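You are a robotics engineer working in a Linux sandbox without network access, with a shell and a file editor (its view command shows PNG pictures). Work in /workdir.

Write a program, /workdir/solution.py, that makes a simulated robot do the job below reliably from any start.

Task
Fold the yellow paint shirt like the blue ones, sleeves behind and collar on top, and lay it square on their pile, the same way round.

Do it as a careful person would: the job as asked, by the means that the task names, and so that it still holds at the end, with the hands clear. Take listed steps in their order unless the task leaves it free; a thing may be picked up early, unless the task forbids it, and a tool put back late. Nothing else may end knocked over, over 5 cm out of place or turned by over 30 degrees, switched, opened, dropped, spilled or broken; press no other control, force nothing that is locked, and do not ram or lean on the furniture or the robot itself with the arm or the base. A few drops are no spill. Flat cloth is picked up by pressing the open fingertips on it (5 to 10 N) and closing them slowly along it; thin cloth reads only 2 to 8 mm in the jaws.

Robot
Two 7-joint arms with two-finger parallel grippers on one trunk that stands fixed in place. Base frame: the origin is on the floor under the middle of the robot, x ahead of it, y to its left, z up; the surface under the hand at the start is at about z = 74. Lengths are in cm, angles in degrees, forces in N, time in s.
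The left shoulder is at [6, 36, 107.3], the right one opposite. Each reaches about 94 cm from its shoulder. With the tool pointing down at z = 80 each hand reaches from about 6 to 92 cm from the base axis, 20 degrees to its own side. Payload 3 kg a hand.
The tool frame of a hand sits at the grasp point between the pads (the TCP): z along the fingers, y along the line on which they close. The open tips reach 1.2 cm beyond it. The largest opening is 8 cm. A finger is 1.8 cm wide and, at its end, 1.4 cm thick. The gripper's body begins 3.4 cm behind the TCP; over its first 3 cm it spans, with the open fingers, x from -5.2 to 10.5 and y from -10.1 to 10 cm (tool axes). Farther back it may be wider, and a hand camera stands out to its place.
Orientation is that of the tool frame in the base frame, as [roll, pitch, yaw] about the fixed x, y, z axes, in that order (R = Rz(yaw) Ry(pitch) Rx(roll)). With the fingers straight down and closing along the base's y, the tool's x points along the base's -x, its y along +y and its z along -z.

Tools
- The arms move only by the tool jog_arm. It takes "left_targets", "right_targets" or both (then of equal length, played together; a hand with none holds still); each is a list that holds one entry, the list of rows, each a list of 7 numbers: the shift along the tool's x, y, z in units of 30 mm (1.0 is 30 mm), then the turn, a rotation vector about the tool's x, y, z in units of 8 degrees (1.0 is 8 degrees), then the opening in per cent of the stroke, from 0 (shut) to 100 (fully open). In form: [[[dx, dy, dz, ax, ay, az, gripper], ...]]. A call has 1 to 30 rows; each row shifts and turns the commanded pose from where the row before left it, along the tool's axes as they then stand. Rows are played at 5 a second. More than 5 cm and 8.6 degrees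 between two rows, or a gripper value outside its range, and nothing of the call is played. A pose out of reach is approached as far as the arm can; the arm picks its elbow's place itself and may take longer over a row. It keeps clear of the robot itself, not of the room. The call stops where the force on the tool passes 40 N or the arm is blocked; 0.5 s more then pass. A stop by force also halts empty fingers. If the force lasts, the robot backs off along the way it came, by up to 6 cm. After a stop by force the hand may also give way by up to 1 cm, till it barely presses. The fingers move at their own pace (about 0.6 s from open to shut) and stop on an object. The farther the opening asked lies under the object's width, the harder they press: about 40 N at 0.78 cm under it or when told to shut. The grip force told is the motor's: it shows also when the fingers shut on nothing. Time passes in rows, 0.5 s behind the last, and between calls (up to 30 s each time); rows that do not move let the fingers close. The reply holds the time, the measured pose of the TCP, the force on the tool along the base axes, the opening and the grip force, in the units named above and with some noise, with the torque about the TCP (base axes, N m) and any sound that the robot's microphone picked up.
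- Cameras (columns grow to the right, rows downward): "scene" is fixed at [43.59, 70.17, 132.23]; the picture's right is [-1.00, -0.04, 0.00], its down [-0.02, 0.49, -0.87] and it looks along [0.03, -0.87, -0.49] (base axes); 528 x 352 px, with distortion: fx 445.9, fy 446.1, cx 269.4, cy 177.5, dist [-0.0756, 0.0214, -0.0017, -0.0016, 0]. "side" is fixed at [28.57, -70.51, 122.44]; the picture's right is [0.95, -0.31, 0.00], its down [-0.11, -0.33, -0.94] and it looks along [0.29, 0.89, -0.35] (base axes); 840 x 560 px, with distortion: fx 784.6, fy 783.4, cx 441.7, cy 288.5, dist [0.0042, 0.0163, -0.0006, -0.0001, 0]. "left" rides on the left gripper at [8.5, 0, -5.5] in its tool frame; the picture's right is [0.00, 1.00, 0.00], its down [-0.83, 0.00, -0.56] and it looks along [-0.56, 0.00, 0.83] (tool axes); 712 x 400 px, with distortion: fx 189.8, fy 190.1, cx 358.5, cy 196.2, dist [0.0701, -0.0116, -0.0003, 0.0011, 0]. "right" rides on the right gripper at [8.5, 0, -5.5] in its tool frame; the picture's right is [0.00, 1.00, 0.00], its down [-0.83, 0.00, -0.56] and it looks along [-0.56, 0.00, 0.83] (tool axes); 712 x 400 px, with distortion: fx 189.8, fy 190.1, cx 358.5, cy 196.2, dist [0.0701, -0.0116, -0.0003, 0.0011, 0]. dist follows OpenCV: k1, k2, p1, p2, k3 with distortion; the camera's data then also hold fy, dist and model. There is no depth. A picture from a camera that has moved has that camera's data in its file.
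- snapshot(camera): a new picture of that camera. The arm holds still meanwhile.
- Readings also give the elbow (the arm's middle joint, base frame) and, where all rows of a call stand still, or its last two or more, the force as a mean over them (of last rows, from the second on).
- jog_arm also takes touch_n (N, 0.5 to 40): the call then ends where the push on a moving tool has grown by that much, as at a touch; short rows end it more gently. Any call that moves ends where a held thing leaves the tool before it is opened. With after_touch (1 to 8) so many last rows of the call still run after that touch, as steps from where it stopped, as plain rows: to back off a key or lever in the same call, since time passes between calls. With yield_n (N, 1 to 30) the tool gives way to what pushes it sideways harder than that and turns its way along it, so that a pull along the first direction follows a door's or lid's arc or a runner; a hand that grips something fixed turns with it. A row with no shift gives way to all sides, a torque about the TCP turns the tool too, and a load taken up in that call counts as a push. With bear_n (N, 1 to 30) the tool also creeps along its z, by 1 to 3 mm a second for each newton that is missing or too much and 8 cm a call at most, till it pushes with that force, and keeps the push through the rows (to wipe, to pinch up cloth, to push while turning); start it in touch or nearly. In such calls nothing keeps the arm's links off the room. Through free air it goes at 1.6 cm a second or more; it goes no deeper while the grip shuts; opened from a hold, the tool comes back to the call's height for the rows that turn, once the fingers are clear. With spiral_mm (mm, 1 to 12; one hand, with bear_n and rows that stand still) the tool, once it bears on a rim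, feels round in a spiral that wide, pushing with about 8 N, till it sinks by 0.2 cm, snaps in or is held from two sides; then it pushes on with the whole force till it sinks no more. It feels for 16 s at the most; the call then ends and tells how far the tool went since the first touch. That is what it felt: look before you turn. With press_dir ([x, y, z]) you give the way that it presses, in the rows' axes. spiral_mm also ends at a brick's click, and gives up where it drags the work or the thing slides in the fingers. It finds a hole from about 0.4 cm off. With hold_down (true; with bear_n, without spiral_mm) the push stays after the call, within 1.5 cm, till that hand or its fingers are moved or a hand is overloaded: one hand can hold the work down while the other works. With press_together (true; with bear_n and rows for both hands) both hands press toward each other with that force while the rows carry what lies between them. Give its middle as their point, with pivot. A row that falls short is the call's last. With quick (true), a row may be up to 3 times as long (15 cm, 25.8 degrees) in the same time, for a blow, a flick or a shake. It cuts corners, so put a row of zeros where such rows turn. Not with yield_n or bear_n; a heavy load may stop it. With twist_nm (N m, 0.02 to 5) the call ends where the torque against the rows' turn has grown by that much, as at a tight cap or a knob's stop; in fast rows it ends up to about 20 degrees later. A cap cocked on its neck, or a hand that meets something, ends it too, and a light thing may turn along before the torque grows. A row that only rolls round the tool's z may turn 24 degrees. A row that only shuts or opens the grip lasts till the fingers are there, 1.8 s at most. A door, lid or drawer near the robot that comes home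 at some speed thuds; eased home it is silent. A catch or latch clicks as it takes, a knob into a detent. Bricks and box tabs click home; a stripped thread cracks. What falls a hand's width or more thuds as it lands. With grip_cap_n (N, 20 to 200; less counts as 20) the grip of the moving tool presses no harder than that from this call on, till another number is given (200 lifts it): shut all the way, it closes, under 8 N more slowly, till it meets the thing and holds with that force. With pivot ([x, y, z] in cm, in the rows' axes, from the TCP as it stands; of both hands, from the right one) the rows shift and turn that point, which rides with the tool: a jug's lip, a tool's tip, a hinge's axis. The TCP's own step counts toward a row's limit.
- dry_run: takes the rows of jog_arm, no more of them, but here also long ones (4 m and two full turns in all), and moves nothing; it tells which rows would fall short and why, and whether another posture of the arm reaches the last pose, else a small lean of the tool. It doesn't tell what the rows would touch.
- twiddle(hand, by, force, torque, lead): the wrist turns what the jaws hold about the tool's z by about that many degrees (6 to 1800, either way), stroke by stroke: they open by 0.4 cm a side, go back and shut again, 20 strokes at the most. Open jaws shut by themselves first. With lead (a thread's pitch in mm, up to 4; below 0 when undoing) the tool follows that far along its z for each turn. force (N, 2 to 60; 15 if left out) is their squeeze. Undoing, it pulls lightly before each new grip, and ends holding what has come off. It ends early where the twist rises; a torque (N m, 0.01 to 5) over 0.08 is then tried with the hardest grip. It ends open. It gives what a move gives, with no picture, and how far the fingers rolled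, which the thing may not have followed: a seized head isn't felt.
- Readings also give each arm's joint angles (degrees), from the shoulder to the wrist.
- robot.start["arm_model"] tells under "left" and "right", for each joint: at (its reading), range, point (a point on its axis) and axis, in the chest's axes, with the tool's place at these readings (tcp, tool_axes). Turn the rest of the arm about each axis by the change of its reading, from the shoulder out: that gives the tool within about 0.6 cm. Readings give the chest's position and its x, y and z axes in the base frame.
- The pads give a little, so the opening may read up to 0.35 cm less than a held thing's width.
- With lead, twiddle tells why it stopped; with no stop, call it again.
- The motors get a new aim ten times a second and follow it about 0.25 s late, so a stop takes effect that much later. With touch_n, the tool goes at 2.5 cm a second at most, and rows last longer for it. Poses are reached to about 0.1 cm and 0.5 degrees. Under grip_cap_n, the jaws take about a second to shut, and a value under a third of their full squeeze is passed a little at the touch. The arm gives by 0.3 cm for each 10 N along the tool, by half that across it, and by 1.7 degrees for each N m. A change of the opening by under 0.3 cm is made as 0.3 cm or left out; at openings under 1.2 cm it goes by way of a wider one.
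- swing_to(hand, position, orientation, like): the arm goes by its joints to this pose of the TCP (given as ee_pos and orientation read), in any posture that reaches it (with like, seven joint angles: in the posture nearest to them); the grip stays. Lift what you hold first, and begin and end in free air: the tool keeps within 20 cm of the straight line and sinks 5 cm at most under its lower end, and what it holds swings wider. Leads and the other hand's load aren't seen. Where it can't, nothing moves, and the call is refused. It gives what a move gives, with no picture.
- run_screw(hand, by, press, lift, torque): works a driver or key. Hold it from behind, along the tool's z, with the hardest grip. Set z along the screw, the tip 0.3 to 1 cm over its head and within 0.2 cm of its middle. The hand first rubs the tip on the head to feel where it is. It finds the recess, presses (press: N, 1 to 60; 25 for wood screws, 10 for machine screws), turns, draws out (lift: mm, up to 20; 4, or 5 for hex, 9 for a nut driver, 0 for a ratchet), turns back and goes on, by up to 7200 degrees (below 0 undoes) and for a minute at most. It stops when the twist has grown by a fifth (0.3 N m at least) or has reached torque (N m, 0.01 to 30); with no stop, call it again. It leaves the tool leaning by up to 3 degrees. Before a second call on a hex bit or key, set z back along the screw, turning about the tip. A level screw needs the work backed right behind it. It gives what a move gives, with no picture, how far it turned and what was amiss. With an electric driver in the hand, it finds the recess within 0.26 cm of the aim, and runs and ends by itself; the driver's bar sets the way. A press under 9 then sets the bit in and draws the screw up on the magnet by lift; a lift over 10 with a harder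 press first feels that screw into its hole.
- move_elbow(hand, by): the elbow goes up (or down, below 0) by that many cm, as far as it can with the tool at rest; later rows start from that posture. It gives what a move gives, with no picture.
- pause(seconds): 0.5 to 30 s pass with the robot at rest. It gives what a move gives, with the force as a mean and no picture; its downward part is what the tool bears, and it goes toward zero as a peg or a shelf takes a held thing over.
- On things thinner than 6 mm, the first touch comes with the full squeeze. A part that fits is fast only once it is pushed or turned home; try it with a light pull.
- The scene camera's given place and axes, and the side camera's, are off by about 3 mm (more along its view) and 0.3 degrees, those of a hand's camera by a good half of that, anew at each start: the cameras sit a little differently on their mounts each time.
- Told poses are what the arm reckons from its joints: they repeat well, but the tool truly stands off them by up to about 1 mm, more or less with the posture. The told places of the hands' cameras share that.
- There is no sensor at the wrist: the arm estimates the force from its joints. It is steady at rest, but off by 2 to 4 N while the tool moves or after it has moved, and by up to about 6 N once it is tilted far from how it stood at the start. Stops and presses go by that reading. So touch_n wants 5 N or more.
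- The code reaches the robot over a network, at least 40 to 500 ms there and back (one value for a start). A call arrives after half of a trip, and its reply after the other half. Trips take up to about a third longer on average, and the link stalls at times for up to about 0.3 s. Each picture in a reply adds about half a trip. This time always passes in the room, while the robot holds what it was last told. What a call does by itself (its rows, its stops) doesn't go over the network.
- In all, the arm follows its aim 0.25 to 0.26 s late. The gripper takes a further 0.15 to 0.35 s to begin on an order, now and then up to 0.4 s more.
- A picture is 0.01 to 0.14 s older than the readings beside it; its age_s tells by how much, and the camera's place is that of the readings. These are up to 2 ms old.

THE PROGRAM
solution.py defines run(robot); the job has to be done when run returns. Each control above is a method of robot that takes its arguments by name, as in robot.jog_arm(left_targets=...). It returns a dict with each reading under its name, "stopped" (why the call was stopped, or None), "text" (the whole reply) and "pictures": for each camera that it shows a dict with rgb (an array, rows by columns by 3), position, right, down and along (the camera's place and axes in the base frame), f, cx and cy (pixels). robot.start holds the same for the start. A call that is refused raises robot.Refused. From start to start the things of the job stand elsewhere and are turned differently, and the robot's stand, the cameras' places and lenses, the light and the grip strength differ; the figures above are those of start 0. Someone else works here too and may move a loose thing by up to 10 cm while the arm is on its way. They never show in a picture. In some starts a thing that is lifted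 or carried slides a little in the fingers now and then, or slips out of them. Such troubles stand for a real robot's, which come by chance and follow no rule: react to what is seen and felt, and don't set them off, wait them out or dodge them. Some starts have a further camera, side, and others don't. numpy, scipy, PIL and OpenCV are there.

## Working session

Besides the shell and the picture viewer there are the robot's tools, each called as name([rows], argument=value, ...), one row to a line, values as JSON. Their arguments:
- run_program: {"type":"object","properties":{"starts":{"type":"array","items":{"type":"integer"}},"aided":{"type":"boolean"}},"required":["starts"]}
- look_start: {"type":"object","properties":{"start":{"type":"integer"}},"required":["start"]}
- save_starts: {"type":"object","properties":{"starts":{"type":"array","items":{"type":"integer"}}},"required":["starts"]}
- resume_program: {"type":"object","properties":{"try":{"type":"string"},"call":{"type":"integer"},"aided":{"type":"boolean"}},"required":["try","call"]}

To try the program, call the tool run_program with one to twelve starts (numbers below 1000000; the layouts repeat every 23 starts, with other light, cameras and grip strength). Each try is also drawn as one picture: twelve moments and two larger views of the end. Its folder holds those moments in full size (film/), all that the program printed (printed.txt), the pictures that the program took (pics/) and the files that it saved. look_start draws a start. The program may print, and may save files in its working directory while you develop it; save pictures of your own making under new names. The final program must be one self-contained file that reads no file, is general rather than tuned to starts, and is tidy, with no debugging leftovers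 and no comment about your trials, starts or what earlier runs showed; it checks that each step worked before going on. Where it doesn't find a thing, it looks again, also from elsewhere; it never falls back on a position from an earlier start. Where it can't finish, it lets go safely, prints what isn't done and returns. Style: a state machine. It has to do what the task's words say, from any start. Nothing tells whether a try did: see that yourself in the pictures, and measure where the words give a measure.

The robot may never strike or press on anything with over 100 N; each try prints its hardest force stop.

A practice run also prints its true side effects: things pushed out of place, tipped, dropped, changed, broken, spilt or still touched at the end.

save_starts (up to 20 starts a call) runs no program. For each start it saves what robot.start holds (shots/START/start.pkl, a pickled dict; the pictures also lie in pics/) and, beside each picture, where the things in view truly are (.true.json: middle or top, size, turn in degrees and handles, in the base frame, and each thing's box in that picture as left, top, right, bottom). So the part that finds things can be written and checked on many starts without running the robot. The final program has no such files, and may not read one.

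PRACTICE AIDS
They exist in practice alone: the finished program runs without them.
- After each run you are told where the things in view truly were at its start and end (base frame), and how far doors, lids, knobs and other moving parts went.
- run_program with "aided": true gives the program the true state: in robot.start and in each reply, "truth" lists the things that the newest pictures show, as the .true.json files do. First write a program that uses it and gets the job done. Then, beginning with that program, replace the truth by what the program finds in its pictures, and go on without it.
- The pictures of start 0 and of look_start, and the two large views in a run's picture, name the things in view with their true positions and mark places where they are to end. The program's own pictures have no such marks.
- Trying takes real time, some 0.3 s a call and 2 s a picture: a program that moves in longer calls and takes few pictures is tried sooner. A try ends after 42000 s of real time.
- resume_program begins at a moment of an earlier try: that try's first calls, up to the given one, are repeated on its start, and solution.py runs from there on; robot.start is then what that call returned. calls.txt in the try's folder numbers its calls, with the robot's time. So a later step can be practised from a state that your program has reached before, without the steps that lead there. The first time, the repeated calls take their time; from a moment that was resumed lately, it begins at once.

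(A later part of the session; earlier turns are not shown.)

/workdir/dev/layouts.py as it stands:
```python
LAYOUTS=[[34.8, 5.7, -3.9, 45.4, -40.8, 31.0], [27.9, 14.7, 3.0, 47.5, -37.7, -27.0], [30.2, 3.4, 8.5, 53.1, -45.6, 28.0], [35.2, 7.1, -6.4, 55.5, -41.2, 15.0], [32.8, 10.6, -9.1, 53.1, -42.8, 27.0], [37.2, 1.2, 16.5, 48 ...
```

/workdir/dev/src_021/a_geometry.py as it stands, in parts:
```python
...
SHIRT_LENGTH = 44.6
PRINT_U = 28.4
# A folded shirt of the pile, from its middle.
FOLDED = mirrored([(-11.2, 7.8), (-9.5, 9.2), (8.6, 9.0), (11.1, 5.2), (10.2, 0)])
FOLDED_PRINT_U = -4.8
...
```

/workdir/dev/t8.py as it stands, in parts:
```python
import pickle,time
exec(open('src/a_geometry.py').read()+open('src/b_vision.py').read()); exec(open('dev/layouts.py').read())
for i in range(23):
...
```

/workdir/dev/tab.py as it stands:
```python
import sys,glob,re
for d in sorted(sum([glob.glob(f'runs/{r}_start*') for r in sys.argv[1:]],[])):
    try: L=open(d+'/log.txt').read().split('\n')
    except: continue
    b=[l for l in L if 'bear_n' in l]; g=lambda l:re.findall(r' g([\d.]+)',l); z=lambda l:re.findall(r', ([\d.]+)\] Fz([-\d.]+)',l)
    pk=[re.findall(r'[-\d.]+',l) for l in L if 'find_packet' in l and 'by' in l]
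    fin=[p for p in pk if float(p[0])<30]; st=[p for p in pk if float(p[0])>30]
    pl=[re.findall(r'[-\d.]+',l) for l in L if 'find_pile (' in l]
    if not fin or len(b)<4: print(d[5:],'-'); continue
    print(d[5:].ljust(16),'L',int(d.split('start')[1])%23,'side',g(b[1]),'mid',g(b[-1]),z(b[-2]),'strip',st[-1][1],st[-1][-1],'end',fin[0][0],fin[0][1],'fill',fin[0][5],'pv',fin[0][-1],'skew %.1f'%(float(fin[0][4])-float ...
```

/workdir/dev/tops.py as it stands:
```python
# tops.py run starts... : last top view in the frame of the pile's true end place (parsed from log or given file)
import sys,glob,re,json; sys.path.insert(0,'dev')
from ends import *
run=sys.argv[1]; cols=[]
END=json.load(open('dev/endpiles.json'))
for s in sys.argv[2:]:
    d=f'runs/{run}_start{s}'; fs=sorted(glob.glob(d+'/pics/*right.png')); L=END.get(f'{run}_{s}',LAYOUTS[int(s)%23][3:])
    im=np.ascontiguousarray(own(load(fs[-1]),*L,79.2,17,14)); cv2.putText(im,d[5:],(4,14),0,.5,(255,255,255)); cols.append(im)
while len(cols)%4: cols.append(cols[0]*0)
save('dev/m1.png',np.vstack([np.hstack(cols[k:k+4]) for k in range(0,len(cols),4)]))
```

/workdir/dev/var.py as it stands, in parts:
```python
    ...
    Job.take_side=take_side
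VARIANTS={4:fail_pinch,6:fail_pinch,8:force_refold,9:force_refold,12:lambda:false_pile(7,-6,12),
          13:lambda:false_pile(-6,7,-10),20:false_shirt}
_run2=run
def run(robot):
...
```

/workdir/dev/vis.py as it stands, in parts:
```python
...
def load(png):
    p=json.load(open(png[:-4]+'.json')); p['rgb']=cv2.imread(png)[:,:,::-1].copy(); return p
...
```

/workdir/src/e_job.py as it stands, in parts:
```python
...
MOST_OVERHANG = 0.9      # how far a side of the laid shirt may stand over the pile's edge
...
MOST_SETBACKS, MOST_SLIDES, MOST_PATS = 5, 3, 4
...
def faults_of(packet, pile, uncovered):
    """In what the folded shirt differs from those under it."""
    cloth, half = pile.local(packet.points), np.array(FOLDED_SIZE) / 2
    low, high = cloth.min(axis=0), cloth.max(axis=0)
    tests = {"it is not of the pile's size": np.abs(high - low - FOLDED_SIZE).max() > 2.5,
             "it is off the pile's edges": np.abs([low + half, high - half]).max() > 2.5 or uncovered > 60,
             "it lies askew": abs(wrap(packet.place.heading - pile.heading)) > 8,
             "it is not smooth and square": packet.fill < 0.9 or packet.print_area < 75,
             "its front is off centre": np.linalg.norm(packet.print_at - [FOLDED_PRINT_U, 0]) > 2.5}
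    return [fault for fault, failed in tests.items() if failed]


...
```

View /workdir/dev/m1.png

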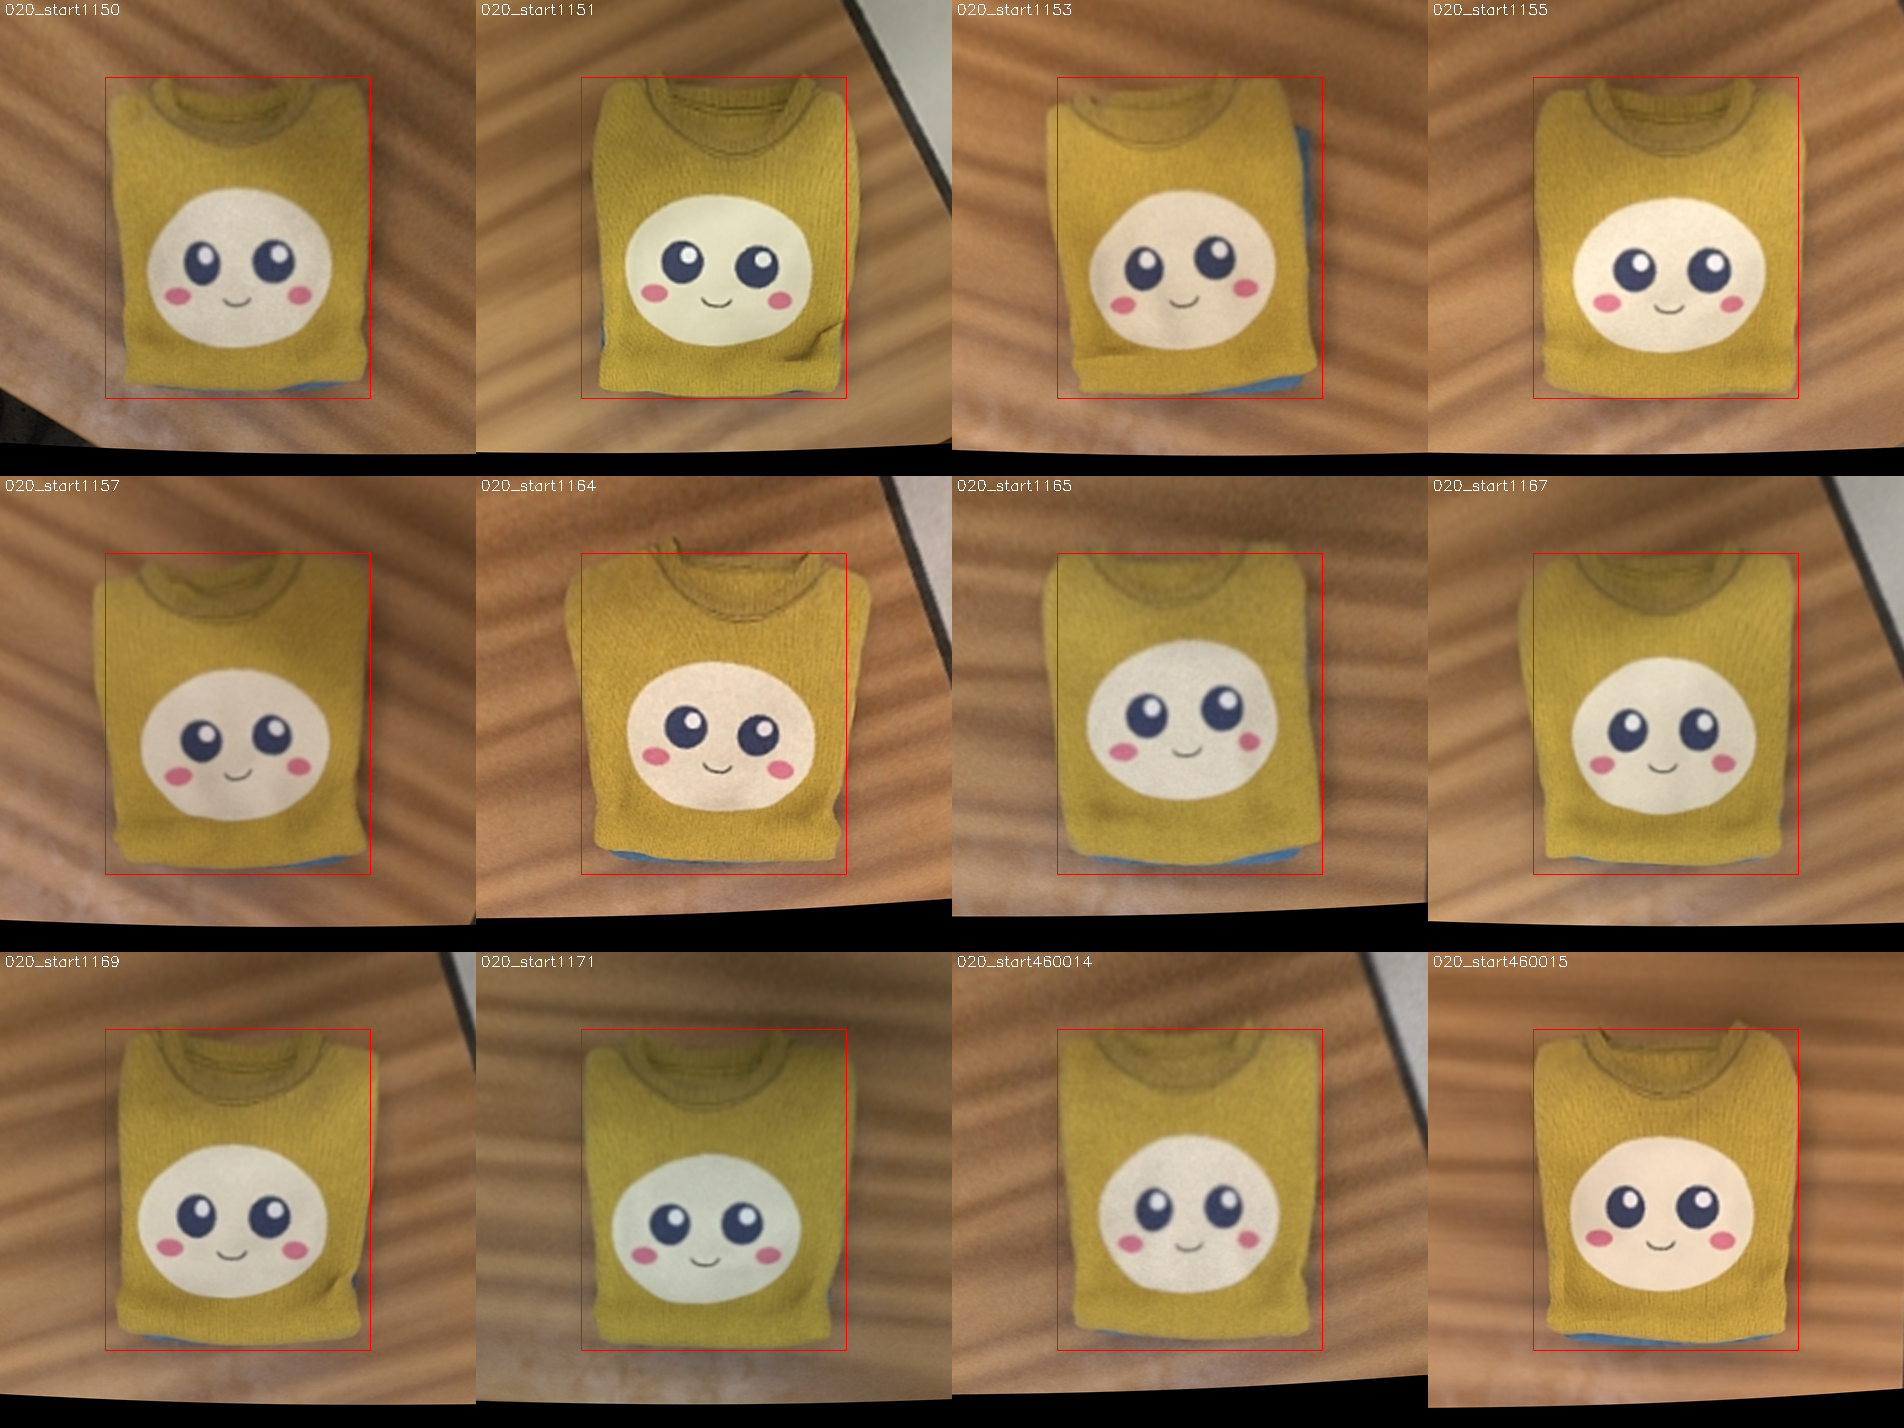

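```bash
cd /workdir && python3 - <<'E'
def sub(fn, a, b):
    s=open(fn).read(); assert s.count(a)==1,(fn,a,s.count(a)); open(fn,'w').write(s.replace(a,b))
sub('src/a_geometry.py','PRINT_U = 28.4\n# A','# A')
sub('src/e_job.py','''"its front is off centre": np.linalg.norm(packet.print_at - [FOLDED_PRINT_U, 0]) > 2.5}''','''"its collar is out of place": packet.print_at[0] > 0 or abs(packet.print_at[1]) > 2.5}''')
s=open('dev/var.py').read()
a=s.index('VARIANTS='); b=s.index('_run2=run')
s=s[:a]+'''def force_pats():
    globals().update(MOST_OVERHANG=-0.9,MOST_PATS=2)
VARIANTS={8:force_refold,9:force_refold,0:force_pats,1:force_pats,10:force_pats,20:force_pats,5:force_pats}
'''+s[b:]
open('dev/var.py','w').write(s)
E
dev/build.sh dev/debug.py dev/layouts.py dev/var.py; python3 -c "
for s in (4600,4601,4610,4620,4605,4608,4609,4614,4603,4607,4617,4618): print(s,s%23,end='; ')"; python3 -m pyflakes solution.py 2>/dev/null | head
```

```text
built
4600 0; 4601 1; 4610 10; 4620 20; 4605 5; 4608 8; 4609 9; 4614 14; 4603 3; 4607 7; 4617 17; 4618 18; 
```

run_program(starts=[4600,4601,4610,4620,4605,4608,4609,4614,4603,4607,4617,4618], aided=true)

```text
start 4600: the program ran to its end; ended at 106 s after 52 calls; force stops 0; side effects: none; picture: runs/023_start4600/film.png
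truly, at the start (base frame, cm): yellow paint shirt middle [57.9, 4.1, 74.2], its own corners (two of the hem, then the upper outer ends) [[35.9, 22.3, 74.2], [33.7, -11.0, 74.2], [67.6, -21.9, 74.3], [71.1, 28.5, 74.3]], the middle of its top edge [78.1, 2.7, 74.2], 100% lying open; folded blue paint shirt middle [45.4, -40.8, 77.1], turned -59.0 degrees; folded blue paint shirt middle [45.9, -40.3, 75.0], turned -61.0 degrees
truly, at the end (base frame, cm): yellow paint shirt middle [45.2, -41.1, 79.7], its own corners (two of the hem, then the upper outer ends) [[49.4, -36.3, 79.0], [51.2, -37.8, 79.0], [49.5, -36.4, 79.3], [52.6, -41.8, 81.1]], the middle of its top edge [54.4, -33.7, 79.1], 27% lying open; folded blue paint shirt middle [45.4, -40.8, 77.1], turned -59.0 degrees; folded blue paint shirt middle [45.9, -40.3, 75.0], turned -61.0 degrees
truly, parts that move: door lever turns from 0 (shut) to 40 (open) degrees: -0 at the start, -0 to -0 on the way, -0 at the end
The folded shirt measures 21.5 by 19.5 cm at (45.8, -40.9) at 34.9 degrees; the pile is at (45.3, -40.5) at 32.4 degrees.
The folded shirt measures 21.5 by 18.3 cm at (45.6, -40.4) at 37.4 degrees; the pile is at (45.3, -40.5) at 32.4 degrees.
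The folded shirt measures 21.8 by 17.7 cm at (45.8, -40.5) at 32.9 degrees; the pile is at (45.3, -40.5) at 32.4 degrees.
Done: the yellow shirt lies folded on the pile.

start 4601: the program ran to its end; ended at 109 s after 52 calls; force stops 0; side effects: none; picture: runs/023_start4601/film.png
truly, at the start (base frame, cm): yellow paint shirt middle [51.0, 15.9, 74.2], its own corners (two of the hem, then the upper outer ends) [[27.0, 31.3, 74.2], [28.7, -2.0, 74.2], [63.7, -8.8, 74.3], [61.2, 41.6, 74.3]], the middle of its top edge [71.3, 16.9, 74.2], 100% lying open; folded blue paint shirt middle [47.5, -37.7, 77.1], turned -117.0 degrees; folded blue paint shirt middle [48.4, -37.3, 75.0], turned -119.0 degrees
truly, at the end (base frame, cm): yellow paint shirt middle [46.7, -37.2, 79.7], its own corners (two of the hem, then the upper outer ends) [[56.2, -39.5, 78.7], [51.1, -42.3, 79.2], [50.8, -41.2, 80.2], [48.3, -44.2, 81.1]], the middle of its top edge [57.8, -41.3, 78.3], 26% lying open; folded blue paint shirt middle [47.5, -37.7, 77.1], turned -117.0 degrees; folded blue paint shirt middle [48.4, -37.3, 75.0], turned -119.0 degrees
The folded shirt measures 21.8 by 17.8 cm at (47.2, -36.9) at -21.8 degrees; the pile is at (47.4, -37.4) at -26.8 degrees.
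The folded shirt measures 21.7 by 17.5 cm at (47.2, -37.1) at -24.3 degrees; the pile is at (47.4, -37.4) at -26.8 degrees.
The folded shirt measures 21.6 by 17.3 cm at (47.1, -37.3) at -25.3 degrees; the pile is at (47.4, -37.4) at -26.8 degrees.
Done: the yellow shirt lies folded on the pile.

start 4610: the program ran to its end; ended at 105 s after 52 calls; force stops 0; side effects: none; picture: runs/023_start4610/film.png
truly, at the start (base frame, cm): yellow paint shirt middle [51.3, -7.8, 74.2], its own corners (two of the hem, then the upper outer ends) [[28.6, 9.4, 74.2], [27.7, -23.8, 74.2], [62.1, -33.3, 74.3], [63.4, 17.1, 74.3]], the middle of its top edge [71.6, -8.3, 74.2], 100% lying open; folded blue paint shirt middle [43.3, -48.7, 77.1], turned -95.0 degrees; folded blue paint shirt middle [44.3, -48.9, 75.0], turned -98.0 degrees
truly, at the end (base frame, cm): yellow paint shirt middle [42.9, -48.6, 79.8], its own corners (two of the hem, then the upper outer ends) [[49.6, -46.8, 78.6], [50.0, -49.5, 78.9], [46.6, -48.0, 79.2], [49.0, -53.3, 80.8]], the middle of its top edge [54.7, -50.3, 78.3], 26% lying open; folded blue paint shirt middle [43.3, -48.7, 77.1], turned -95.0 degrees; folded blue paint shirt middle [44.3, -48.9, 75.0], turned -98.0 degrees
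truly, parts that move: door lever turns from 0 (shut) to 40 (open) degrees: -0 at the start, -0 to -0 on the way, -0 at the end
The folded shirt measures 22.0 by 18.6 cm at (43.5, -49.3) at -5.3 degrees; the pile is at (43.4, -48.3) at -3.8 degrees.
The folded shirt measures 21.9 by 17.7 cm at (43.7, -48.9) at -1.8 degrees; the pile is at (43.4, -48.3) at -3.8 degrees.
The folded shirt measures 22.1 by 17.5 cm at (43.7, -48.6) at -2.8 degrees; the pile is at (43.4, -48.3) at -3.8 degrees.
Done: the yellow shirt lies folded on the pile.

start 4620: the program ran to its end; ended at 88 s after 52 calls; force stops 0; side effects: none; picture: runs/023_start4620/film.png
truly, at the start (base frame, cm): yellow paint shirt middle [53.5, 7.8, 74.2], its own corners (two of the hem, then the upper outer ends) [[33.3, 28.0, 74.2], [28.0, -4.9, 74.2], [60.8, -18.9, 74.3], [68.9, 30.9, 74.3]], the middle of its top edge [73.5, 4.6, 74.2], 100% lying open; folded blue paint shirt middle [42.6, -40.3, 77.1], turned -75.0 degrees; folded blue paint shirt middle [43.6, -39.1, 75.0], turned -78.0 degrees
truly, at the end (base frame, cm): yellow paint shirt middle [42.0, -40.2, 79.7], its own corners (two of the hem, then the upper outer ends) [[47.6, -36.8, 78.4], [49.1, -39.0, 79.8], [48.2, -36.4, 79.3], [48.4, -45.1, 80.7]], the middle of its top edge [51.7, -36.2, 78.3], 26% lying open; folded blue paint shirt middle [42.6, -40.3, 77.1], turned -75.0 degrees; folded blue paint shirt middle [43.6, -39.1, 75.0], turned -78.0 degrees
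truly, parts that move: door lever turns from 0 (shut) to 40 (open) degrees: -0 at the start, -0 to -0 on the way, -0 at the end
The folded shirt measures 21.6 by 18.6 cm at (42.6, -40.5) at 15.1 degrees; the pile is at (42.5, -40.0) at 16.1 degrees.
The folded shirt measures 21.5 by 17.8 cm at (42.5, -40.3) at 16.6 degrees; the pile is at (42.5, -40.0) at 16.1 degrees.
The folded shirt measures 21.5 by 17.5 cm at (42.4, -40.1) at 17.1 degrees; the pile is at (42.5, -40.0) at 16.1 degrees.
Done: the yellow shirt lies folded on the pile.

start 4605: the program ran to its end; ended at 119 s after 52 calls; force stops 0; side effects: none; picture: runs/023_start4605/film.png
truly, at the start (base frame, cm): yellow paint shirt middle [59.4, 7.8, 74.2], its own corners (two of the hem, then the upper outer ends) [[32.5, 17.2, 74.2], [41.9, -14.8, 74.2], [77.6, -13.2, 74.3], [63.2, 35.2, 74.3]], the middle of its top edge [78.8, 13.5, 74.2], 100% lying open; folded blue paint shirt middle [48.1, -35.0, 77.1], turned -117.0 degrees; folded blue paint shirt middle [49.0, -34.6, 75.0], turned -119.0 degrees
truly, at the end (base frame, cm): yellow paint shirt middle [47.7, -34.4, 80.0], its own corners (two of the hem, then the upper outer ends) [[54.3, -35.4, 78.3], [52.6, -38.4, 79.4], [54.0, -36.1, 79.1], [50.4, -41.6, 81.0]], the middle of its top edge [58.4, -37.4, 78.3], 25% lying open; folded blue paint shirt middle [48.1, -35.0, 77.1], turned -117.0 degrees; folded blue paint shirt middle [49.0, -34.6, 75.0], turned -119.0 degrees
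The folded shirt measures 21.4 by 17.0 cm at (48.3, -34.4) at -23.1 degrees; the pile is at (48.3, -34.8) at -26.1 degrees.
The folded shirt measures 21.5 by 16.7 cm at (48.4, -34.8) at -26.6 degrees; the pile is at (48.3, -34.8) at -26.1 degrees.
The folded shirt measures 21.4 by 16.6 cm at (48.3, -34.8) at -26.6 degrees; the pile is at (48.3, -34.8) at -26.1 degrees.
Done: the yellow shirt lies folded on the pile.

start 4608: the program ran to its end; ended at 106 s after 50 calls; force stops 0; side effects: none; picture: runs/023_start4608/film.png
truly, at the start (base frame, cm): yellow paint shirt middle [56.1, 5.5, 74.2], its own corners (two of the hem, then the upper outer ends) [[36.0, 25.8, 74.2], [30.5, -7.0, 74.2], [63.2, -21.3, 74.3], [71.6, 28.5, 74.3]], the middle of its top edge [76.1, 2.1, 74.2], 100% lying open; folded blue paint shirt middle [52.9, -41.6, 77.1], turned -93.0 degrees; folded blue paint shirt middle [53.9, -41.6, 75.0], turned -96.0 degrees
truly, at the end (base frame, cm): yellow paint shirt middle [52.5, -41.3, 79.6], its own corners (two of the hem, then the upper outer ends) [[61.6, -35.6, 78.7], [60.2, -42.3, 79.7], [58.2, -38.1, 79.8], [56.1, -48.9, 80.1]], the middle of its top edge [63.1, -40.9, 78.3], 27% lying open; folded blue paint shirt middle [52.9, -41.6, 77.1], turned -93.0 degrees; folded blue paint shirt middle [53.9, -41.6, 75.0], turned -96.0 degrees
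truly, parts that move: door lever turns from 0 (shut) to 40 (open) degrees: -0 at the start, -0 to -0 on the way, -0 at the end
The sides are not folded evenly (43.1 by 17.5 cm at (51.7, 15.5) at 1.5 degrees); folding them again.
The folded shirt measures 21.2 by 18.6 cm at (53.0, -41.0) at -3.9 degrees; the pile is at (53.0, -41.4) at -3.4 degrees.
Done: the yellow shirt lies folded on the pile.

start 4609: the program ran to its end; ended at 129 s after 50 calls; force stops 0; side effects: none; picture: runs/023_start4609/film.png
truly, at the start (base frame, cm): yellow paint shirt middle [56.3, 12.5, 74.2], its own corners (two of the hem, then the upper outer ends) [[40.0, 35.9, 74.2], [28.9, 4.5, 74.2], [58.7, -15.1, 74.3], [75.5, 32.5, 74.3]], the middle of its top edge [75.4, 5.8, 74.2], 100% lying open; folded blue paint shirt middle [47.5, -37.7, 77.1], turned -90.0 degrees; folded blue paint shirt middle [48.5, -37.4, 75.0], turned -92.0 degrees
truly, at the end (base frame, cm): yellow paint shirt middle [46.3, -38.1, 79.6], its own corners (two of the hem, then the upper outer ends) [[54.7, -35.9, 78.4], [53.4, -42.1, 78.6], [50.2, -39.0, 79.2], [50.0, -45.2, 80.5]], the middle of its top edge [58.0, -37.1, 78.3], 27% lying open; folded blue paint shirt middle [47.5, -37.7, 77.1], turned -90.0 degrees; folded blue paint shirt middle [48.5, -37.4, 75.0], turned -92.0 degrees
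The sides are not folded evenly (43.0 by 17.6 cm at (51.9, 15.3) at 1.0 degrees); folding them again.
The folded shirt measures 21.6 by 17.5 cm at (47.2, -38.1) at 0.0 degrees; the pile is at (47.5, -37.6) at 1.5 degrees.
Done: the yellow shirt lies folded on the pile.

start 4614: the program ran to its end; ended at 113 s after 49 calls; force stops 0; side effects: none; picture: runs/023_start4614/film.png
truly, at the start (base frame, cm): yellow paint shirt middle [52.3, 2.6, 74.2], its own corners (two of the hem, then the upper outer ends) [[29.5, 19.6, 74.2], [28.9, -13.6, 74.2], [63.3, -22.8, 74.3], [64.2, 27.6, 74.3]], the middle of its top edge [72.6, 2.2, 74.2], 100% lying open; folded blue paint shirt middle [54.1, -46.3, 77.1], turned -107.0 degrees; folded blue paint shirt middle [55.1, -46.2, 75.0], turned -109.0 degrees
truly, at the end (base frame, cm): yellow paint shirt middle [52.9, -46.2, 79.7], its own corners (two of the hem, then the upper outer ends) [[60.8, -45.5, 79.4], [57.2, -49.6, 79.1], [58.5, -46.9, 78.9], [57.1, -53.1, 80.6]], the middle of its top edge [64.8, -49.4, 78.0], 27% lying open; folded blue paint shirt middle [53.3, -46.6, 77.1], turned -109.0 degrees; folded blue paint shirt middle [54.1, -46.6, 75.0], turned -110.0 degrees
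The folded shirt measures 22.3 by 17.9 cm at (57.0, -35.6) at -9.1 degrees; the pile is at (57.0, -35.9) at -13.6 degrees.
The folded shirt measures 22.4 by 18.0 cm at (53.2, -46.3) at -12.7 degrees; the pile is at (53.2, -46.6) at -17.2 degrees.
Done: the yellow shirt lies folded on the pile.

start 4603: the program ran to its end; ended at 72 s after 33 calls; force stops 0; side effects: none; picture: runs/023_start4603/film.png
truly, at the start (base frame, cm): yellow paint shirt middle [58.2, 4.4, 74.2], its own corners (two of the hem, then the upper outer ends) [[37.1, 23.6, 74.2], [33.3, -9.5, 74.2], [66.8, -21.9, 74.3], [72.5, 28.2, 74.3]], the middle of its top edge [78.4, 2.1, 74.2], 100% lying open; folded blue paint shirt middle [55.5, -41.2, 77.1], turned -75.0 degrees; folded blue paint shirt middle [56.5, -40.0, 75.0], turned -78.0 degrees
truly, at the end (base frame, cm): yellow paint shirt middle [55.0, -41.3, 79.6], its own corners (two of the hem, then the upper outer ends) [[60.0, -37.7, 78.3], [62.8, -40.9, 79.0], [59.0, -37.2, 78.6], [61.5, -44.1, 80.8]], the middle of its top edge [65.7, -37.5, 78.5], 27% lying open; folded blue paint shirt middle [55.5, -41.2, 77.1], turned -75.0 degrees; folded blue paint shirt middle [56.5, -40.0, 75.0], turned -78.0 degrees
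truly, parts that move: door lever turns from 0 (shut) to 40 (open) degrees: -0 at the start, -0 to -0 on the way, -0 at the end
The folded shirt measures 21.8 by 18.6 cm at (55.6, -41.0) at 18.4 degrees; the pile is at (55.4, -40.9) at 15.4 degrees.
Done: the yellow shirt lies folded on the pile.

start 4607: the program ran to its end; ended at 71 s after 33 calls; force stops 0; side effects: none; picture: runs/023_start4607/film.png
truly, at the start (base frame, cm): yellow paint shirt middle [58.6, 10.4, 74.2], its own corners (two of the hem, then the upper outer ends) [[30.9, 17.4, 74.2], [43.1, -13.6, 74.2], [78.4, -9.0, 74.3], [60.0, 38.0, 74.3]], the middle of its top edge [77.5, 17.7, 74.2], 100% lying open; folded blue paint shirt middle [49.5, -37.3, 77.1], turned -65.0 degrees; folded blue paint shirt middle [50.2, -36.6, 75.0], turned -68.0 degrees
truly, at the end (base frame, cm): yellow paint shirt middle [49.3, -37.1, 79.7], its own corners (two of the hem, then the upper outer ends) [[53.7, -31.8, 78.3], [55.5, -34.4, 79.3], [53.2, -32.5, 79.3], [57.2, -39.8, 80.5]], the middle of its top edge [59.6, -31.3, 78.0], 27% lying open; folded blue paint shirt middle [49.5, -37.3, 77.1], turned -65.0 degrees; folded blue paint shirt middle [50.2, -36.6, 75.0], turned -68.0 degrees
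The folded shirt measures 21.4 by 17.7 cm at (49.7, -37.0) at 28.4 degrees; the pile is at (49.5, -37.0) at 27.4 degrees.
Not done: the yellow shirt is on the pile, but it is not smooth and square.

start 4617: the program ran to its end; ended at 76 s after 33 calls; force stops 0; side effects: none; picture: runs/023_start4617/film.png
truly, at the start (base frame, cm): yellow paint shirt middle [53.6, 14.8, 74.2], its own corners (two of the hem, then the upper outer ends) [[30.4, 31.4, 74.2], [30.5, -1.9, 74.2], [65.0, -10.3, 74.2], [65.0, 40.1, 74.2]], the middle of its top edge [73.9, 14.9, 74.2], 100% lying open; folded blue paint shirt middle [53.7, -36.7, 77.1], turned -113.0 degrees; folded blue paint shirt middle [54.6, -36.3, 75.0], turned -116.0 degrees
truly, at the end (base frame, cm): yellow paint shirt middle [52.6, -36.2, 79.7], its own corners (two of the hem, then the upper outer ends) [[59.9, -36.4, 78.6], [58.4, -39.8, 78.6], [58.1, -37.8, 79.0], [55.4, -43.6, 80.6]], the middle of its top edge [63.2, -40.8, 78.3], 27% lying open; folded blue paint shirt middle [53.7, -36.7, 77.1], turned -113.0 degrees; folded blue paint shirt middle [54.6, -36.3, 75.0], turned -116.0 degrees
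The folded shirt measures 21.7 by 17.7 cm at (53.0, -36.4) at -23.6 degrees; the pile is at (53.6, -36.6) at -21.6 degrees.
Done: the yellow shirt lies folded on the pile.

start 4618: the program ran to its end; ended at 68 s after 33 calls; force stops 0; side effects: none; picture: runs/023_start4618/film.png
truly, at the start (base frame, cm): yellow paint shirt middle [55.5, 0.7, 74.2], its own corners (two of the hem, then the upper outer ends) [[35.6, 21.1, 74.2], [29.8, -11.7, 74.2], [62.5, -26.1, 74.3], [71.1, 23.6, 74.3]], the middle of its top edge [75.5, -2.8, 74.2], 100% lying open; folded blue paint shirt middle [47.0, -44.4, 77.1], turned -77.0 degrees; folded blue paint shirt middle [48.1, -43.2, 75.0], turned -80.0 degrees
truly, at the end (base frame, cm): yellow paint shirt middle [46.9, -44.2, 79.7], its own corners (two of the hem, then the upper outer ends) [[52.7, -42.0, 78.8], [52.8, -44.1, 79.4], [52.6, -43.2, 78.9], [54.3, -47.5, 80.9]], the middle of its top edge [58.1, -41.0, 78.1], 27% lying open; folded blue paint shirt middle [47.0, -44.4, 77.1], turned -77.0 degrees; folded blue paint shirt middle [48.1, -43.2, 75.0], turned -80.0 degrees
truly, parts that move: door lever turns from 0 (shut) to 40 (open) degrees: -0 at the start, -0 to -0 on the way, -0 at the end
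The folded shirt measures 21.6 by 17.8 cm at (47.1, -44.1) at 15.8 degrees; the pile is at (47.0, -44.3) at 13.8 degrees.
Done: the yellow shirt lies folded on the pile.
```

```bash
cd /workdir && python3 - <<'E'
import json
e=json.load(open('dev/endpiles.json')); e['023_4614']=[53.3,-46.6,-19]; json.dump(e,open('dev/endpiles.json','w'))
E
python3 dev/meas.py '023_*'; python3 dev/tab.py 023; grep -h "find_packet\|faults" runs/023_start4607/log.txt; python3 dev/tops.py 023 4600 4601 4610 4620 4605 4608 4609 4614 4603 4607 4617 4618
```

```text
023_start4600     L0  size 23.0 x 18.5  fold w 17.5 shoulder w 17.9 skew  2.0 worst edge 0.7 fill 0.97  edges near/right/far/left [ 0.6  0.2  0.7 -0.2]
023_start4601     L1  size 22.6 x 18.0  fold w 17.2 shoulder w 17.5 skew  1.0 worst edge 0.6 fill 0.98  edges near/right/far/left [-0.1  0.6 -0.5 -0.3]
023_start4603     L3  size 23.1 x 19.3  fold w 17.2 shoulder w 19.3 skew  3.0 worst edge 0.7 fill 0.96  edges near/right/far/left [0.3 0.3 0.5 0.7]
023_start4605     L5  size 22.1 x 17.2  fold w 16.7 shoulder w 16.6 skew  2.5 worst edge 1.2 fill 0.98  edges near/right/far/left [ 0.5  1.2 -0.2 -0.5]
023_start4607     L7  size 22.2 x 18.3  fold w 17.0 shoulder w 18.3 skew  1.0 worst edge 0.9 fill 0.98  edges near/right/far/left [0.8 0.9 0.1 0.2]
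023_start4608     L8  size 22.1 x 19.5  fold w 16.8 shoulder w 19.5 skew -2.0 worst edge 0.8 fill 0.94  edges near/right/far/left [ 0.7  0.2 -0.1  0.8]
023_start4609     L9  size 22.2 x 17.9  fold w 17.4 shoulder w 17.9 skew  0.0 worst edge 0.9 fill 0.98  edges near/right/far/left [ 0.1  0.1 -0.6 -0.9]
023_start4610     L10 size 23.2 x 18.5  fold w 17.3 shoulder w 18.5 skew  2.0 worst edge 0.8 fill 0.98  edges near/right/far/left [0.4 0.5 0.8 0.1]
023_start4614     L14 size 23.2 x 19.3  fold w 17.2 shoulder w 18.9 skew  7.0 worst edge 0.8 fill 0.97  edges near/right/far/left [-0.   0.4  0.3  0.8]
023_start4617     L17 size 22.7 x 18.4  fold w 16.7 shoulder w 18.4 skew  0.0 worst edge 0.6 fill 0.97  edges near/right/far/left [-0.4  0.3 -0.6 -0.2]
023_start4618     L18 size 22.7 x 18.7  fold w 16.9 shoulder w 18.7 skew  3.0 worst edge 0.7 fill 0.98  edges near/right/far/left [0.4 0.7 0.2 0.5]
023_start4620     L20 size 22.4 x 18.4  fold w 17.5 shoulder w 18.2 skew  2.5 worst edge 0.7 fill 0.98  edges near/right/far/left [ 0.3  0.7 -0.2  0.2]
mean [22.62 18.5  17.13 18.3   1.83  0.78  0.97] sd [0.41 0.63 0.29 0.75 2.1  0.15 0.01]
023_start4600    L 0 side ['0.36', '0.36'] mid ['0.83', '0.7'] [('75.8', '7.2'), ('75.8', '5.9')] strip 17.7 0.8 end 21.5 19.5 fill 0.95 pv 1.2 skew 1.1
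023_start4601    L 1 side ['0.35', '0.31'] mid ['0.66', '0.86'] [('75.8', '7.2'), ('75.8', '6.1')] strip 18.4 0.5 end 21.8 17.8 fill 0.97 pv 0.5 skew 4.8
023_start4603    L 3 side ['0.36', '0.4'] mid ['0.82', '0.69'] [('75.8', '5.8'), ('75.9', '7.8')] strip 17.6 -0.1 end 21.8 18.6 fill 0.96 pv 0.3 skew 1.7
023_start4605    L 5 side ['0.31', '0.34'] mid ['0.86', '0.86'] [('75.8', '7.4'), ('75.9', '4.7')] strip 17.7 0.4 end 21.4 17.0 fill 0.98 pv 0.4 skew 1.9
023_start4607    L 7 side ['0.36', '0.38'] mid ['0.8', '0.72'] [('75.8', '7.2'), ('75.8', '6.2')] strip 17.8 0.6 end 21.4 17.7 fill 0.97 pv 0. skew 2.0
023_start4608    L 8 side ['0.42', '0.42'] mid ['0.69', '0.72'] [('76.0', '2.5'), ('75.8', '7.5')] strip 17.4 0.9 end 21.2 18.6 fill 0.94 pv 0.1 skew -0.5
023_start4609    L 9 side ['0.42', '0.35'] mid ['0.7', '0.86'] [('75.8', '3.9'), ('75.8', '7.6')] strip 17.7 1.6 end 21.6 17.5 fill 0.97 pv 1.2 skew -3.2
023_start4610    L 10 side ['0.4', '0.34'] mid ['0.84', '0.8'] [('76.0', '2.3'), ('75.8', '7.7')] strip 17.5 -0.2 end 22.0 18.6 fill 0.96 pv -0.3 skew -2.4
023_start4614    L 14 side ['0.35', '0.41'] mid ['0.84', '0.7'] [('75.8', '7.5'), ('75.8', '7.1')] strip 18.0 -0. end 22.3 17.9 fill 0.97 pv 0. skew 3.7
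023_start4617    L 17 side ['0.36', '0.34'] mid ['0.63', '0.82'] [('75.8', '5.5'), ('75.8', '4.7')] strip 17.6 -0.1 end 21.7 17.7 fill 0.97 pv -0.4 skew -2.0
023_start4618    L 18 side ['0.35', '0.45'] mid ['0.74', '0.7'] [('75.8', '6.7'), ('75.8', '7.0')] strip 17.7 -0.1 end 21.6 17.8 fill 0.97 pv -0.2 skew 0.2
023_start4620    L 20 side ['0.39', '0.44'] mid ['0.86', '0.7'] [('75.8', '6.2'), ('75.8', '6.6')] strip 17.3 0.4 end 21.6 18.6 fill 0.96 pv 0.5 skew -2.7
   > find_packet 43.1 by 17.8 cm at (52.0, 15.2) at 2.5 degrees fill 1.00 print 98 [7.  0.6]
   > find_packet 21.4 by 17.7 cm at (49.7, -37.0) at 28.4 degrees fill 0.97 print 64 [-0.8  0. ]
   > faults_of (['it is not smooth and square'], array([ 0.1, -0.1]), np.float64(0.0))
```

View /workdir/dev/m1.png

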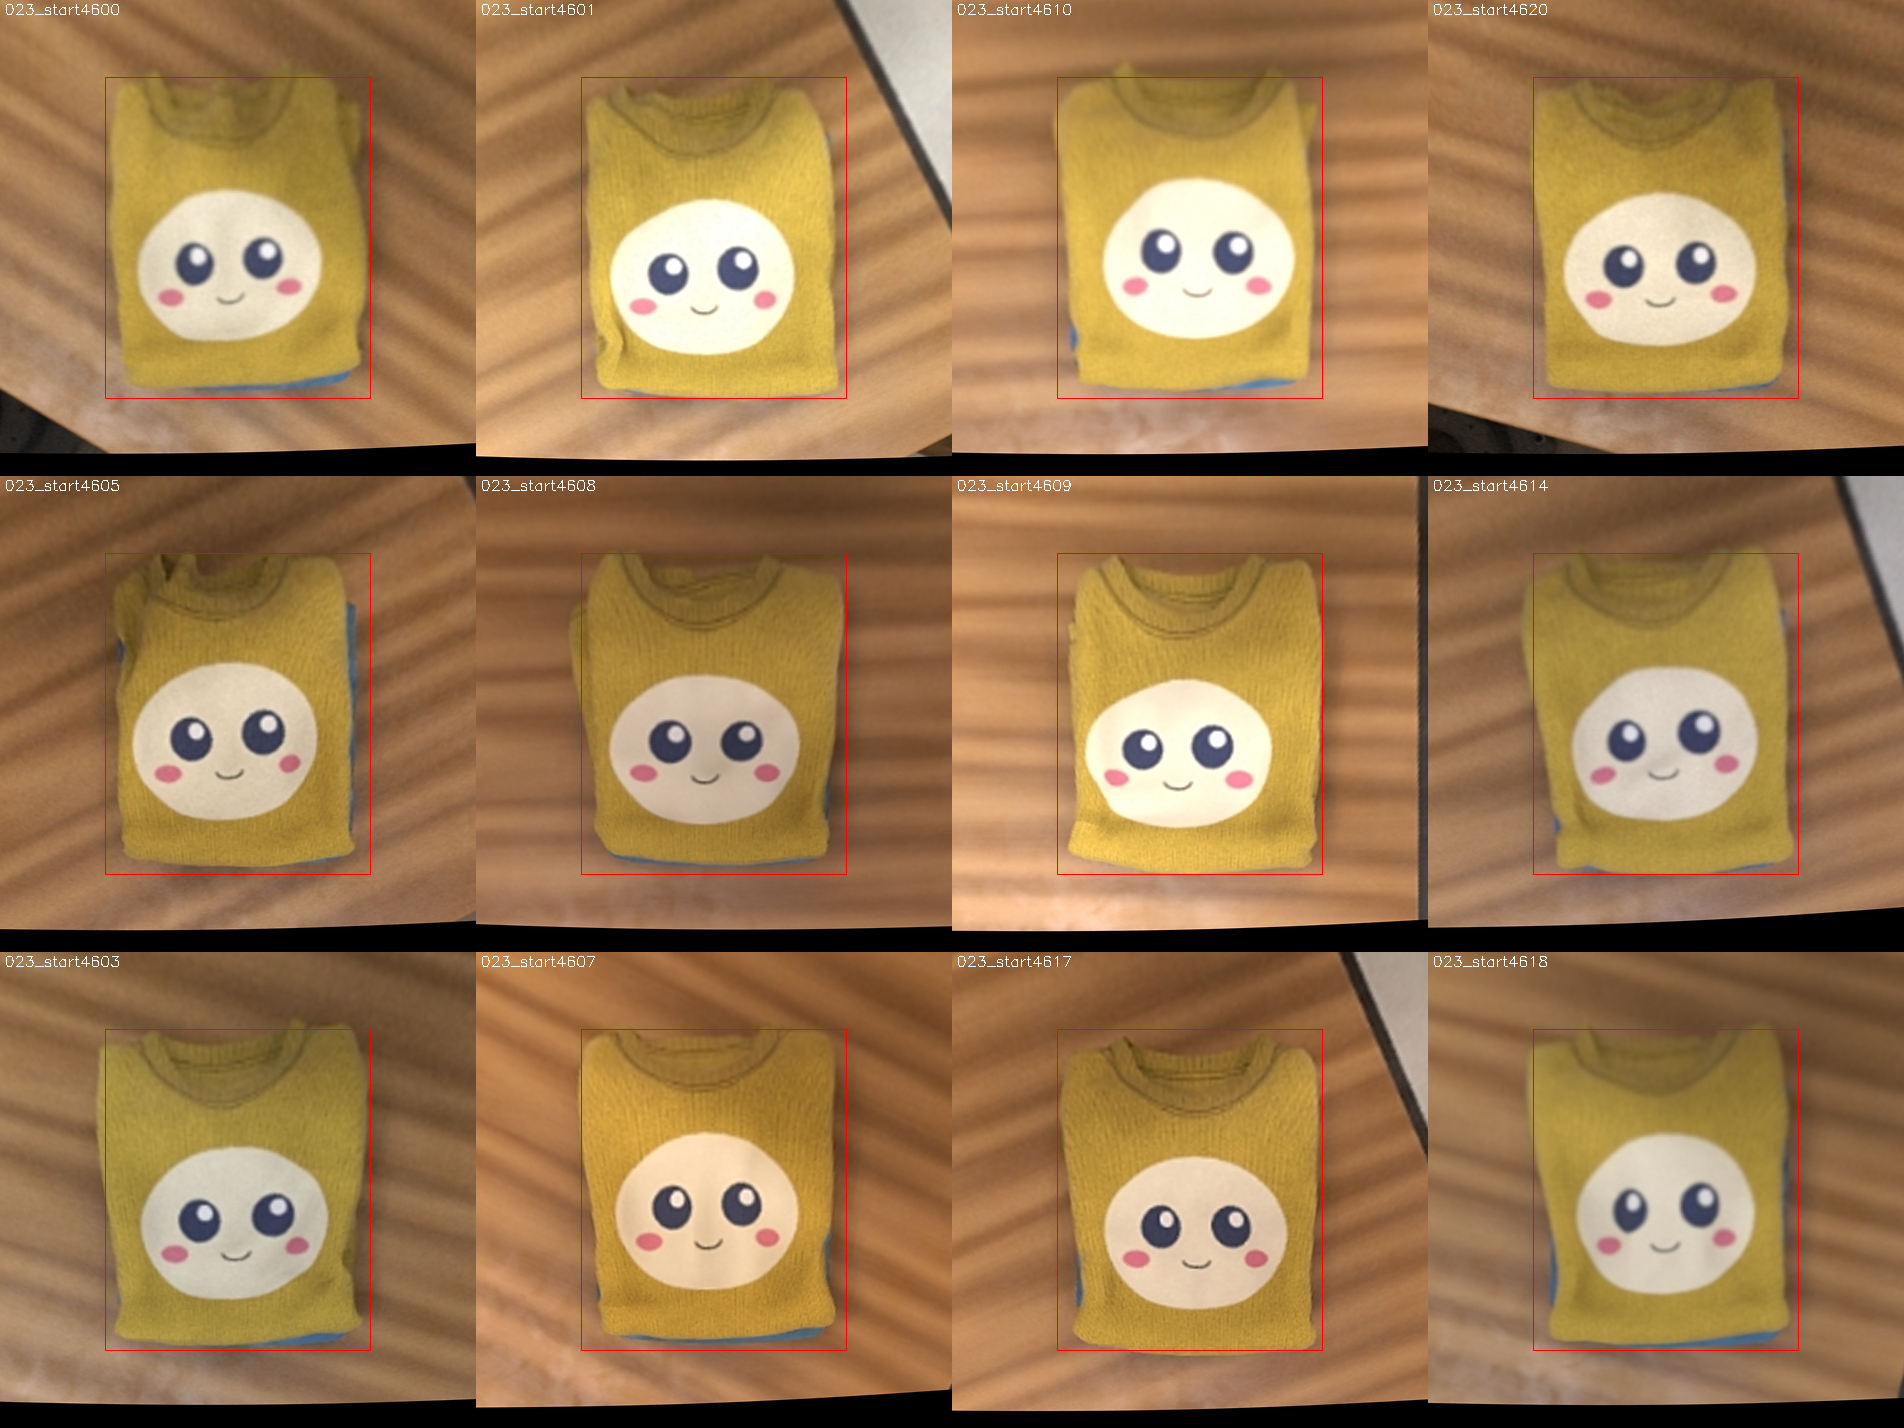

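```bash
cd /workdir && python3 dev/meas.py '020_*' | cut -c1-100; python3 dev/meas.py '021_*' | cut -c1-100; ls shots | wc -l; ls shots | tr '\n' ' '; ls dev; cat dev/vis.py
```

```text
020_start1150     L0  size 22.3 x 18.7  fold w 17.5 shoulder w 18.6 skew  2.0 worst edge 0.5 fill 0.
020_start1151     L1  size 23.0 x 19.0  fold w 17.6 shoulder w 19.0 skew  0.5 worst edge 0.9 fill 0.
020_start1153     L3  size 22.7 x 19.3  fold w 17.7 shoulder w 18.3 skew  6.0 worst edge 0.8 fill 0.
020_start1155     L5  size 22.8 x 19.2  fold w 18.2 shoulder w 19.2 skew  0.0 worst edge 0.4 fill 0.
020_start1157     L7  size 22.7 x 19.8  fold w 18.1 shoulder w 19.8 skew  1.5 worst edge 1.0 fill 0.
020_start1164     L14 size 22.5 x 21.8  fold w 17.7 shoulder w 21.8 skew -1.5 worst edge 1.7 fill 0.
020_start1165     L15 size 22.8 x 20.0  fold w 18.6 shoulder w 18.9 skew  4.0 worst edge 1.1 fill 0.
020_start1167     L17 size 22.7 x 19.7  fold w 17.1 shoulder w 19.7 skew  0.5 worst edge 1.1 fill 0.
020_start1169     L19 size 22.9 x 18.7  fold w 17.3 shoulder w 18.6 skew -2.0 worst edge 0.8 fill 0.
020_start1171     L21 size 22.4 x 19.4  fold w 17.4 shoulder w 19.4 skew -0.5 worst edge 0.6 fill 0.
020_start460014   L14 size 22.7 x 18.6  fold w 17.0 shoulder w 18.6 skew  0.5 worst edge 0.7 fill 0.
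020_start460015   L15 size 22.4 x 19.0  fold w 17.0 shoulder w 19.0 skew  2.0 worst edge 0.6 fill 0.
mean [22.66 19.43 17.6  19.23  1.08  0.84  0.97] sd [0.2  0.83 0.49 0.89 2.15 0.34 0.02]
021_start1164     L14 size 23.0 x 19.0  fold w 17.2 shoulder w 19.0 skew  4.5 worst edge 0.7 fill 0.
021_start2302     L2  size 22.3 x 19.9  fold w 17.2 shoulder w 19.9 skew -0.5 worst edge 0.8 fill 0.
021_start2304     L4  size 22.2 x 19.8  fold w 17.6 shoulder w 19.8 skew -0.5 worst edge 0.5 fill 0.
021_start2306     L6  size 22.5 x 20.4  fold w 17.3 shoulder w 20.4 skew  2.5 worst edge 1.5 fill 0.
021_start2308     L8  size 21.8 x 22.2  fold w 18.8 shoulder w 22.2 skew  0.0 worst edge 2.3 fill 0.
021_start2309     L9  size 22.4 x 20.2  fold w 18.4 shoulder w 19.9 skew  1.5 worst edge 1.1 fill 0.
021_start2310     L10 size 22.4 x 19.4  fold w 17.4 shoulder w 19.4 skew  2.5 worst edge 0.4 fill 0.
021_start2311     L11 size 22.1 x 19.4  fold w 17.8 shoulder w 19.4 skew  0.0 worst edge 0.7 fill 0.
021_start2312     L12 size 22.6 x 19.9  fold w 17.7 shoulder w 19.9 skew -0.5 worst edge 1.2 fill 0.
021_start2313     L13 size 22.6 x 19.0  fold w 17.0 shoulder w 19.0 skew  0.5 worst edge 1.0 fill 0.
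021_start2320     L20 size 22.8 x 20.8  fold w 17.8 shoulder w 20.8 skew -1.0 worst edge 1.5 fill 0.
021_start241      L11 size 22.7 x 19.4  fold w 17.1 shoulder w 19.4 skew  0.0 worst edge 0.4 fill 0.
mean [22.45 19.95 17.6  19.93  0.75  1.01  0.96] sd [0.3  0.86 0.53 0.86 1.59 0.54 0.02]
23
0 1 10 11 12 13 14 15 16 17 18 19 2 20 21 22 3 4 5 6 7 8 9 build.sh
crop.py
crops.py
debug.py
e1.py
e2.py
e20.py
e21.py
e3.py
e4.py
e5.py
e6.py
e7.py
e8.py
endpiles.json
ends.py
exp.py
grid.py
layouts.py
lib.py
m1.png
m2.png
m3.png
meas.py
mont.py
one.py
src_016
src_020
src_021
src_old
strips.py
summ.py
t1.py
t10.py
t11.py
t12.py
t13.py
t2.py
t3.py
t4.py
t5.py
t6.py
t7.py
t8.py
t9.py
tab.py
tops.py
var.py
vis.py
import json,pickle,numpy as np,cv2
def project(p,P):
    d=np.asarray(P,float)-np.asarray(p['position'])
    z=d@np.asarray(p['along']); zz=np.maximum(z,1e-3)
    x=d@np.asarray(p['right'])/zz; y=d@np.asarray(p['down'])/zz
    k1,k2,p1,p2,k3=p.get('dist',[0]*5)
    r2=x*x+y*y; g=1+k1*r2+k2*r2**2+k3*r2**3
    u=p['f']*(x*g+2*p1*x*y+p2*(r2+2*x*x))+p['cx']
    v=p.get('fy',p['f'])*(y*g+p1*(r2+2*y*y)+2*p2*x*y)+p['cy']
    ok=(z>1)&(r2<4.5)
    return np.where(ok,u,-99),np.where(ok,v,-99)
def top(p,z=74.2,xr=(15,100),yr=(-70,70),s=8):
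    # picture: up = +x, left = +y
    xs=xr[1]-np.arange(int((xr[1]-xr[0])*s))/s; ys=yr[1]-np.arange(int((yr[1]-yr[0])*s))/s
    X,Y=np.meshgrid(xs,ys,indexing='ij')
    u,v=project(p,np.dstack([X,Y,np.full_like(X,z)]))
    return cv2.remap(p['rgb'],u.astype('f4'),v.astype('f4'),cv2.INTER_CUBIC)
def load(png):
    p=json.load(open(png[:-4]+'.json')); p['rgb']=cv2.imread(png)[:,:,::-1].copy(); return p
def grid(im,xr=(15,100),yr=(-70,70),s=8,step=10):
    im=im.copy()
    for x in range(int(np.ceil(xr[0]/step))*step,int(xr[1])+1,step):
        r=int((xr[1]-x)*s); cv2.line(im,(0,r),(12,r),(255,255,255),1); cv2.putText(im,str(x),(12,r+4),0,.4,(255,255,255))
        for y in range(int(np.ceil(yr[0]/step))*step,int(yr[1])+1,step):
            c=int((yr[1]-y)*s); cv2.drawMarker(im,(c,r),(255,255,255),cv2.MARKER_CROSS,5)
    for y in range(int(np.ceil(yr[0]/step))*step,int(yr[1])+1,step):
        c=int((yr[1]-y)*s); cv2.putText(im,str(y),(c-8,12),0,.4,(255,255,255))
    return im
def save(n,im): cv2.imwrite(n,im[:,:,::-1])
```

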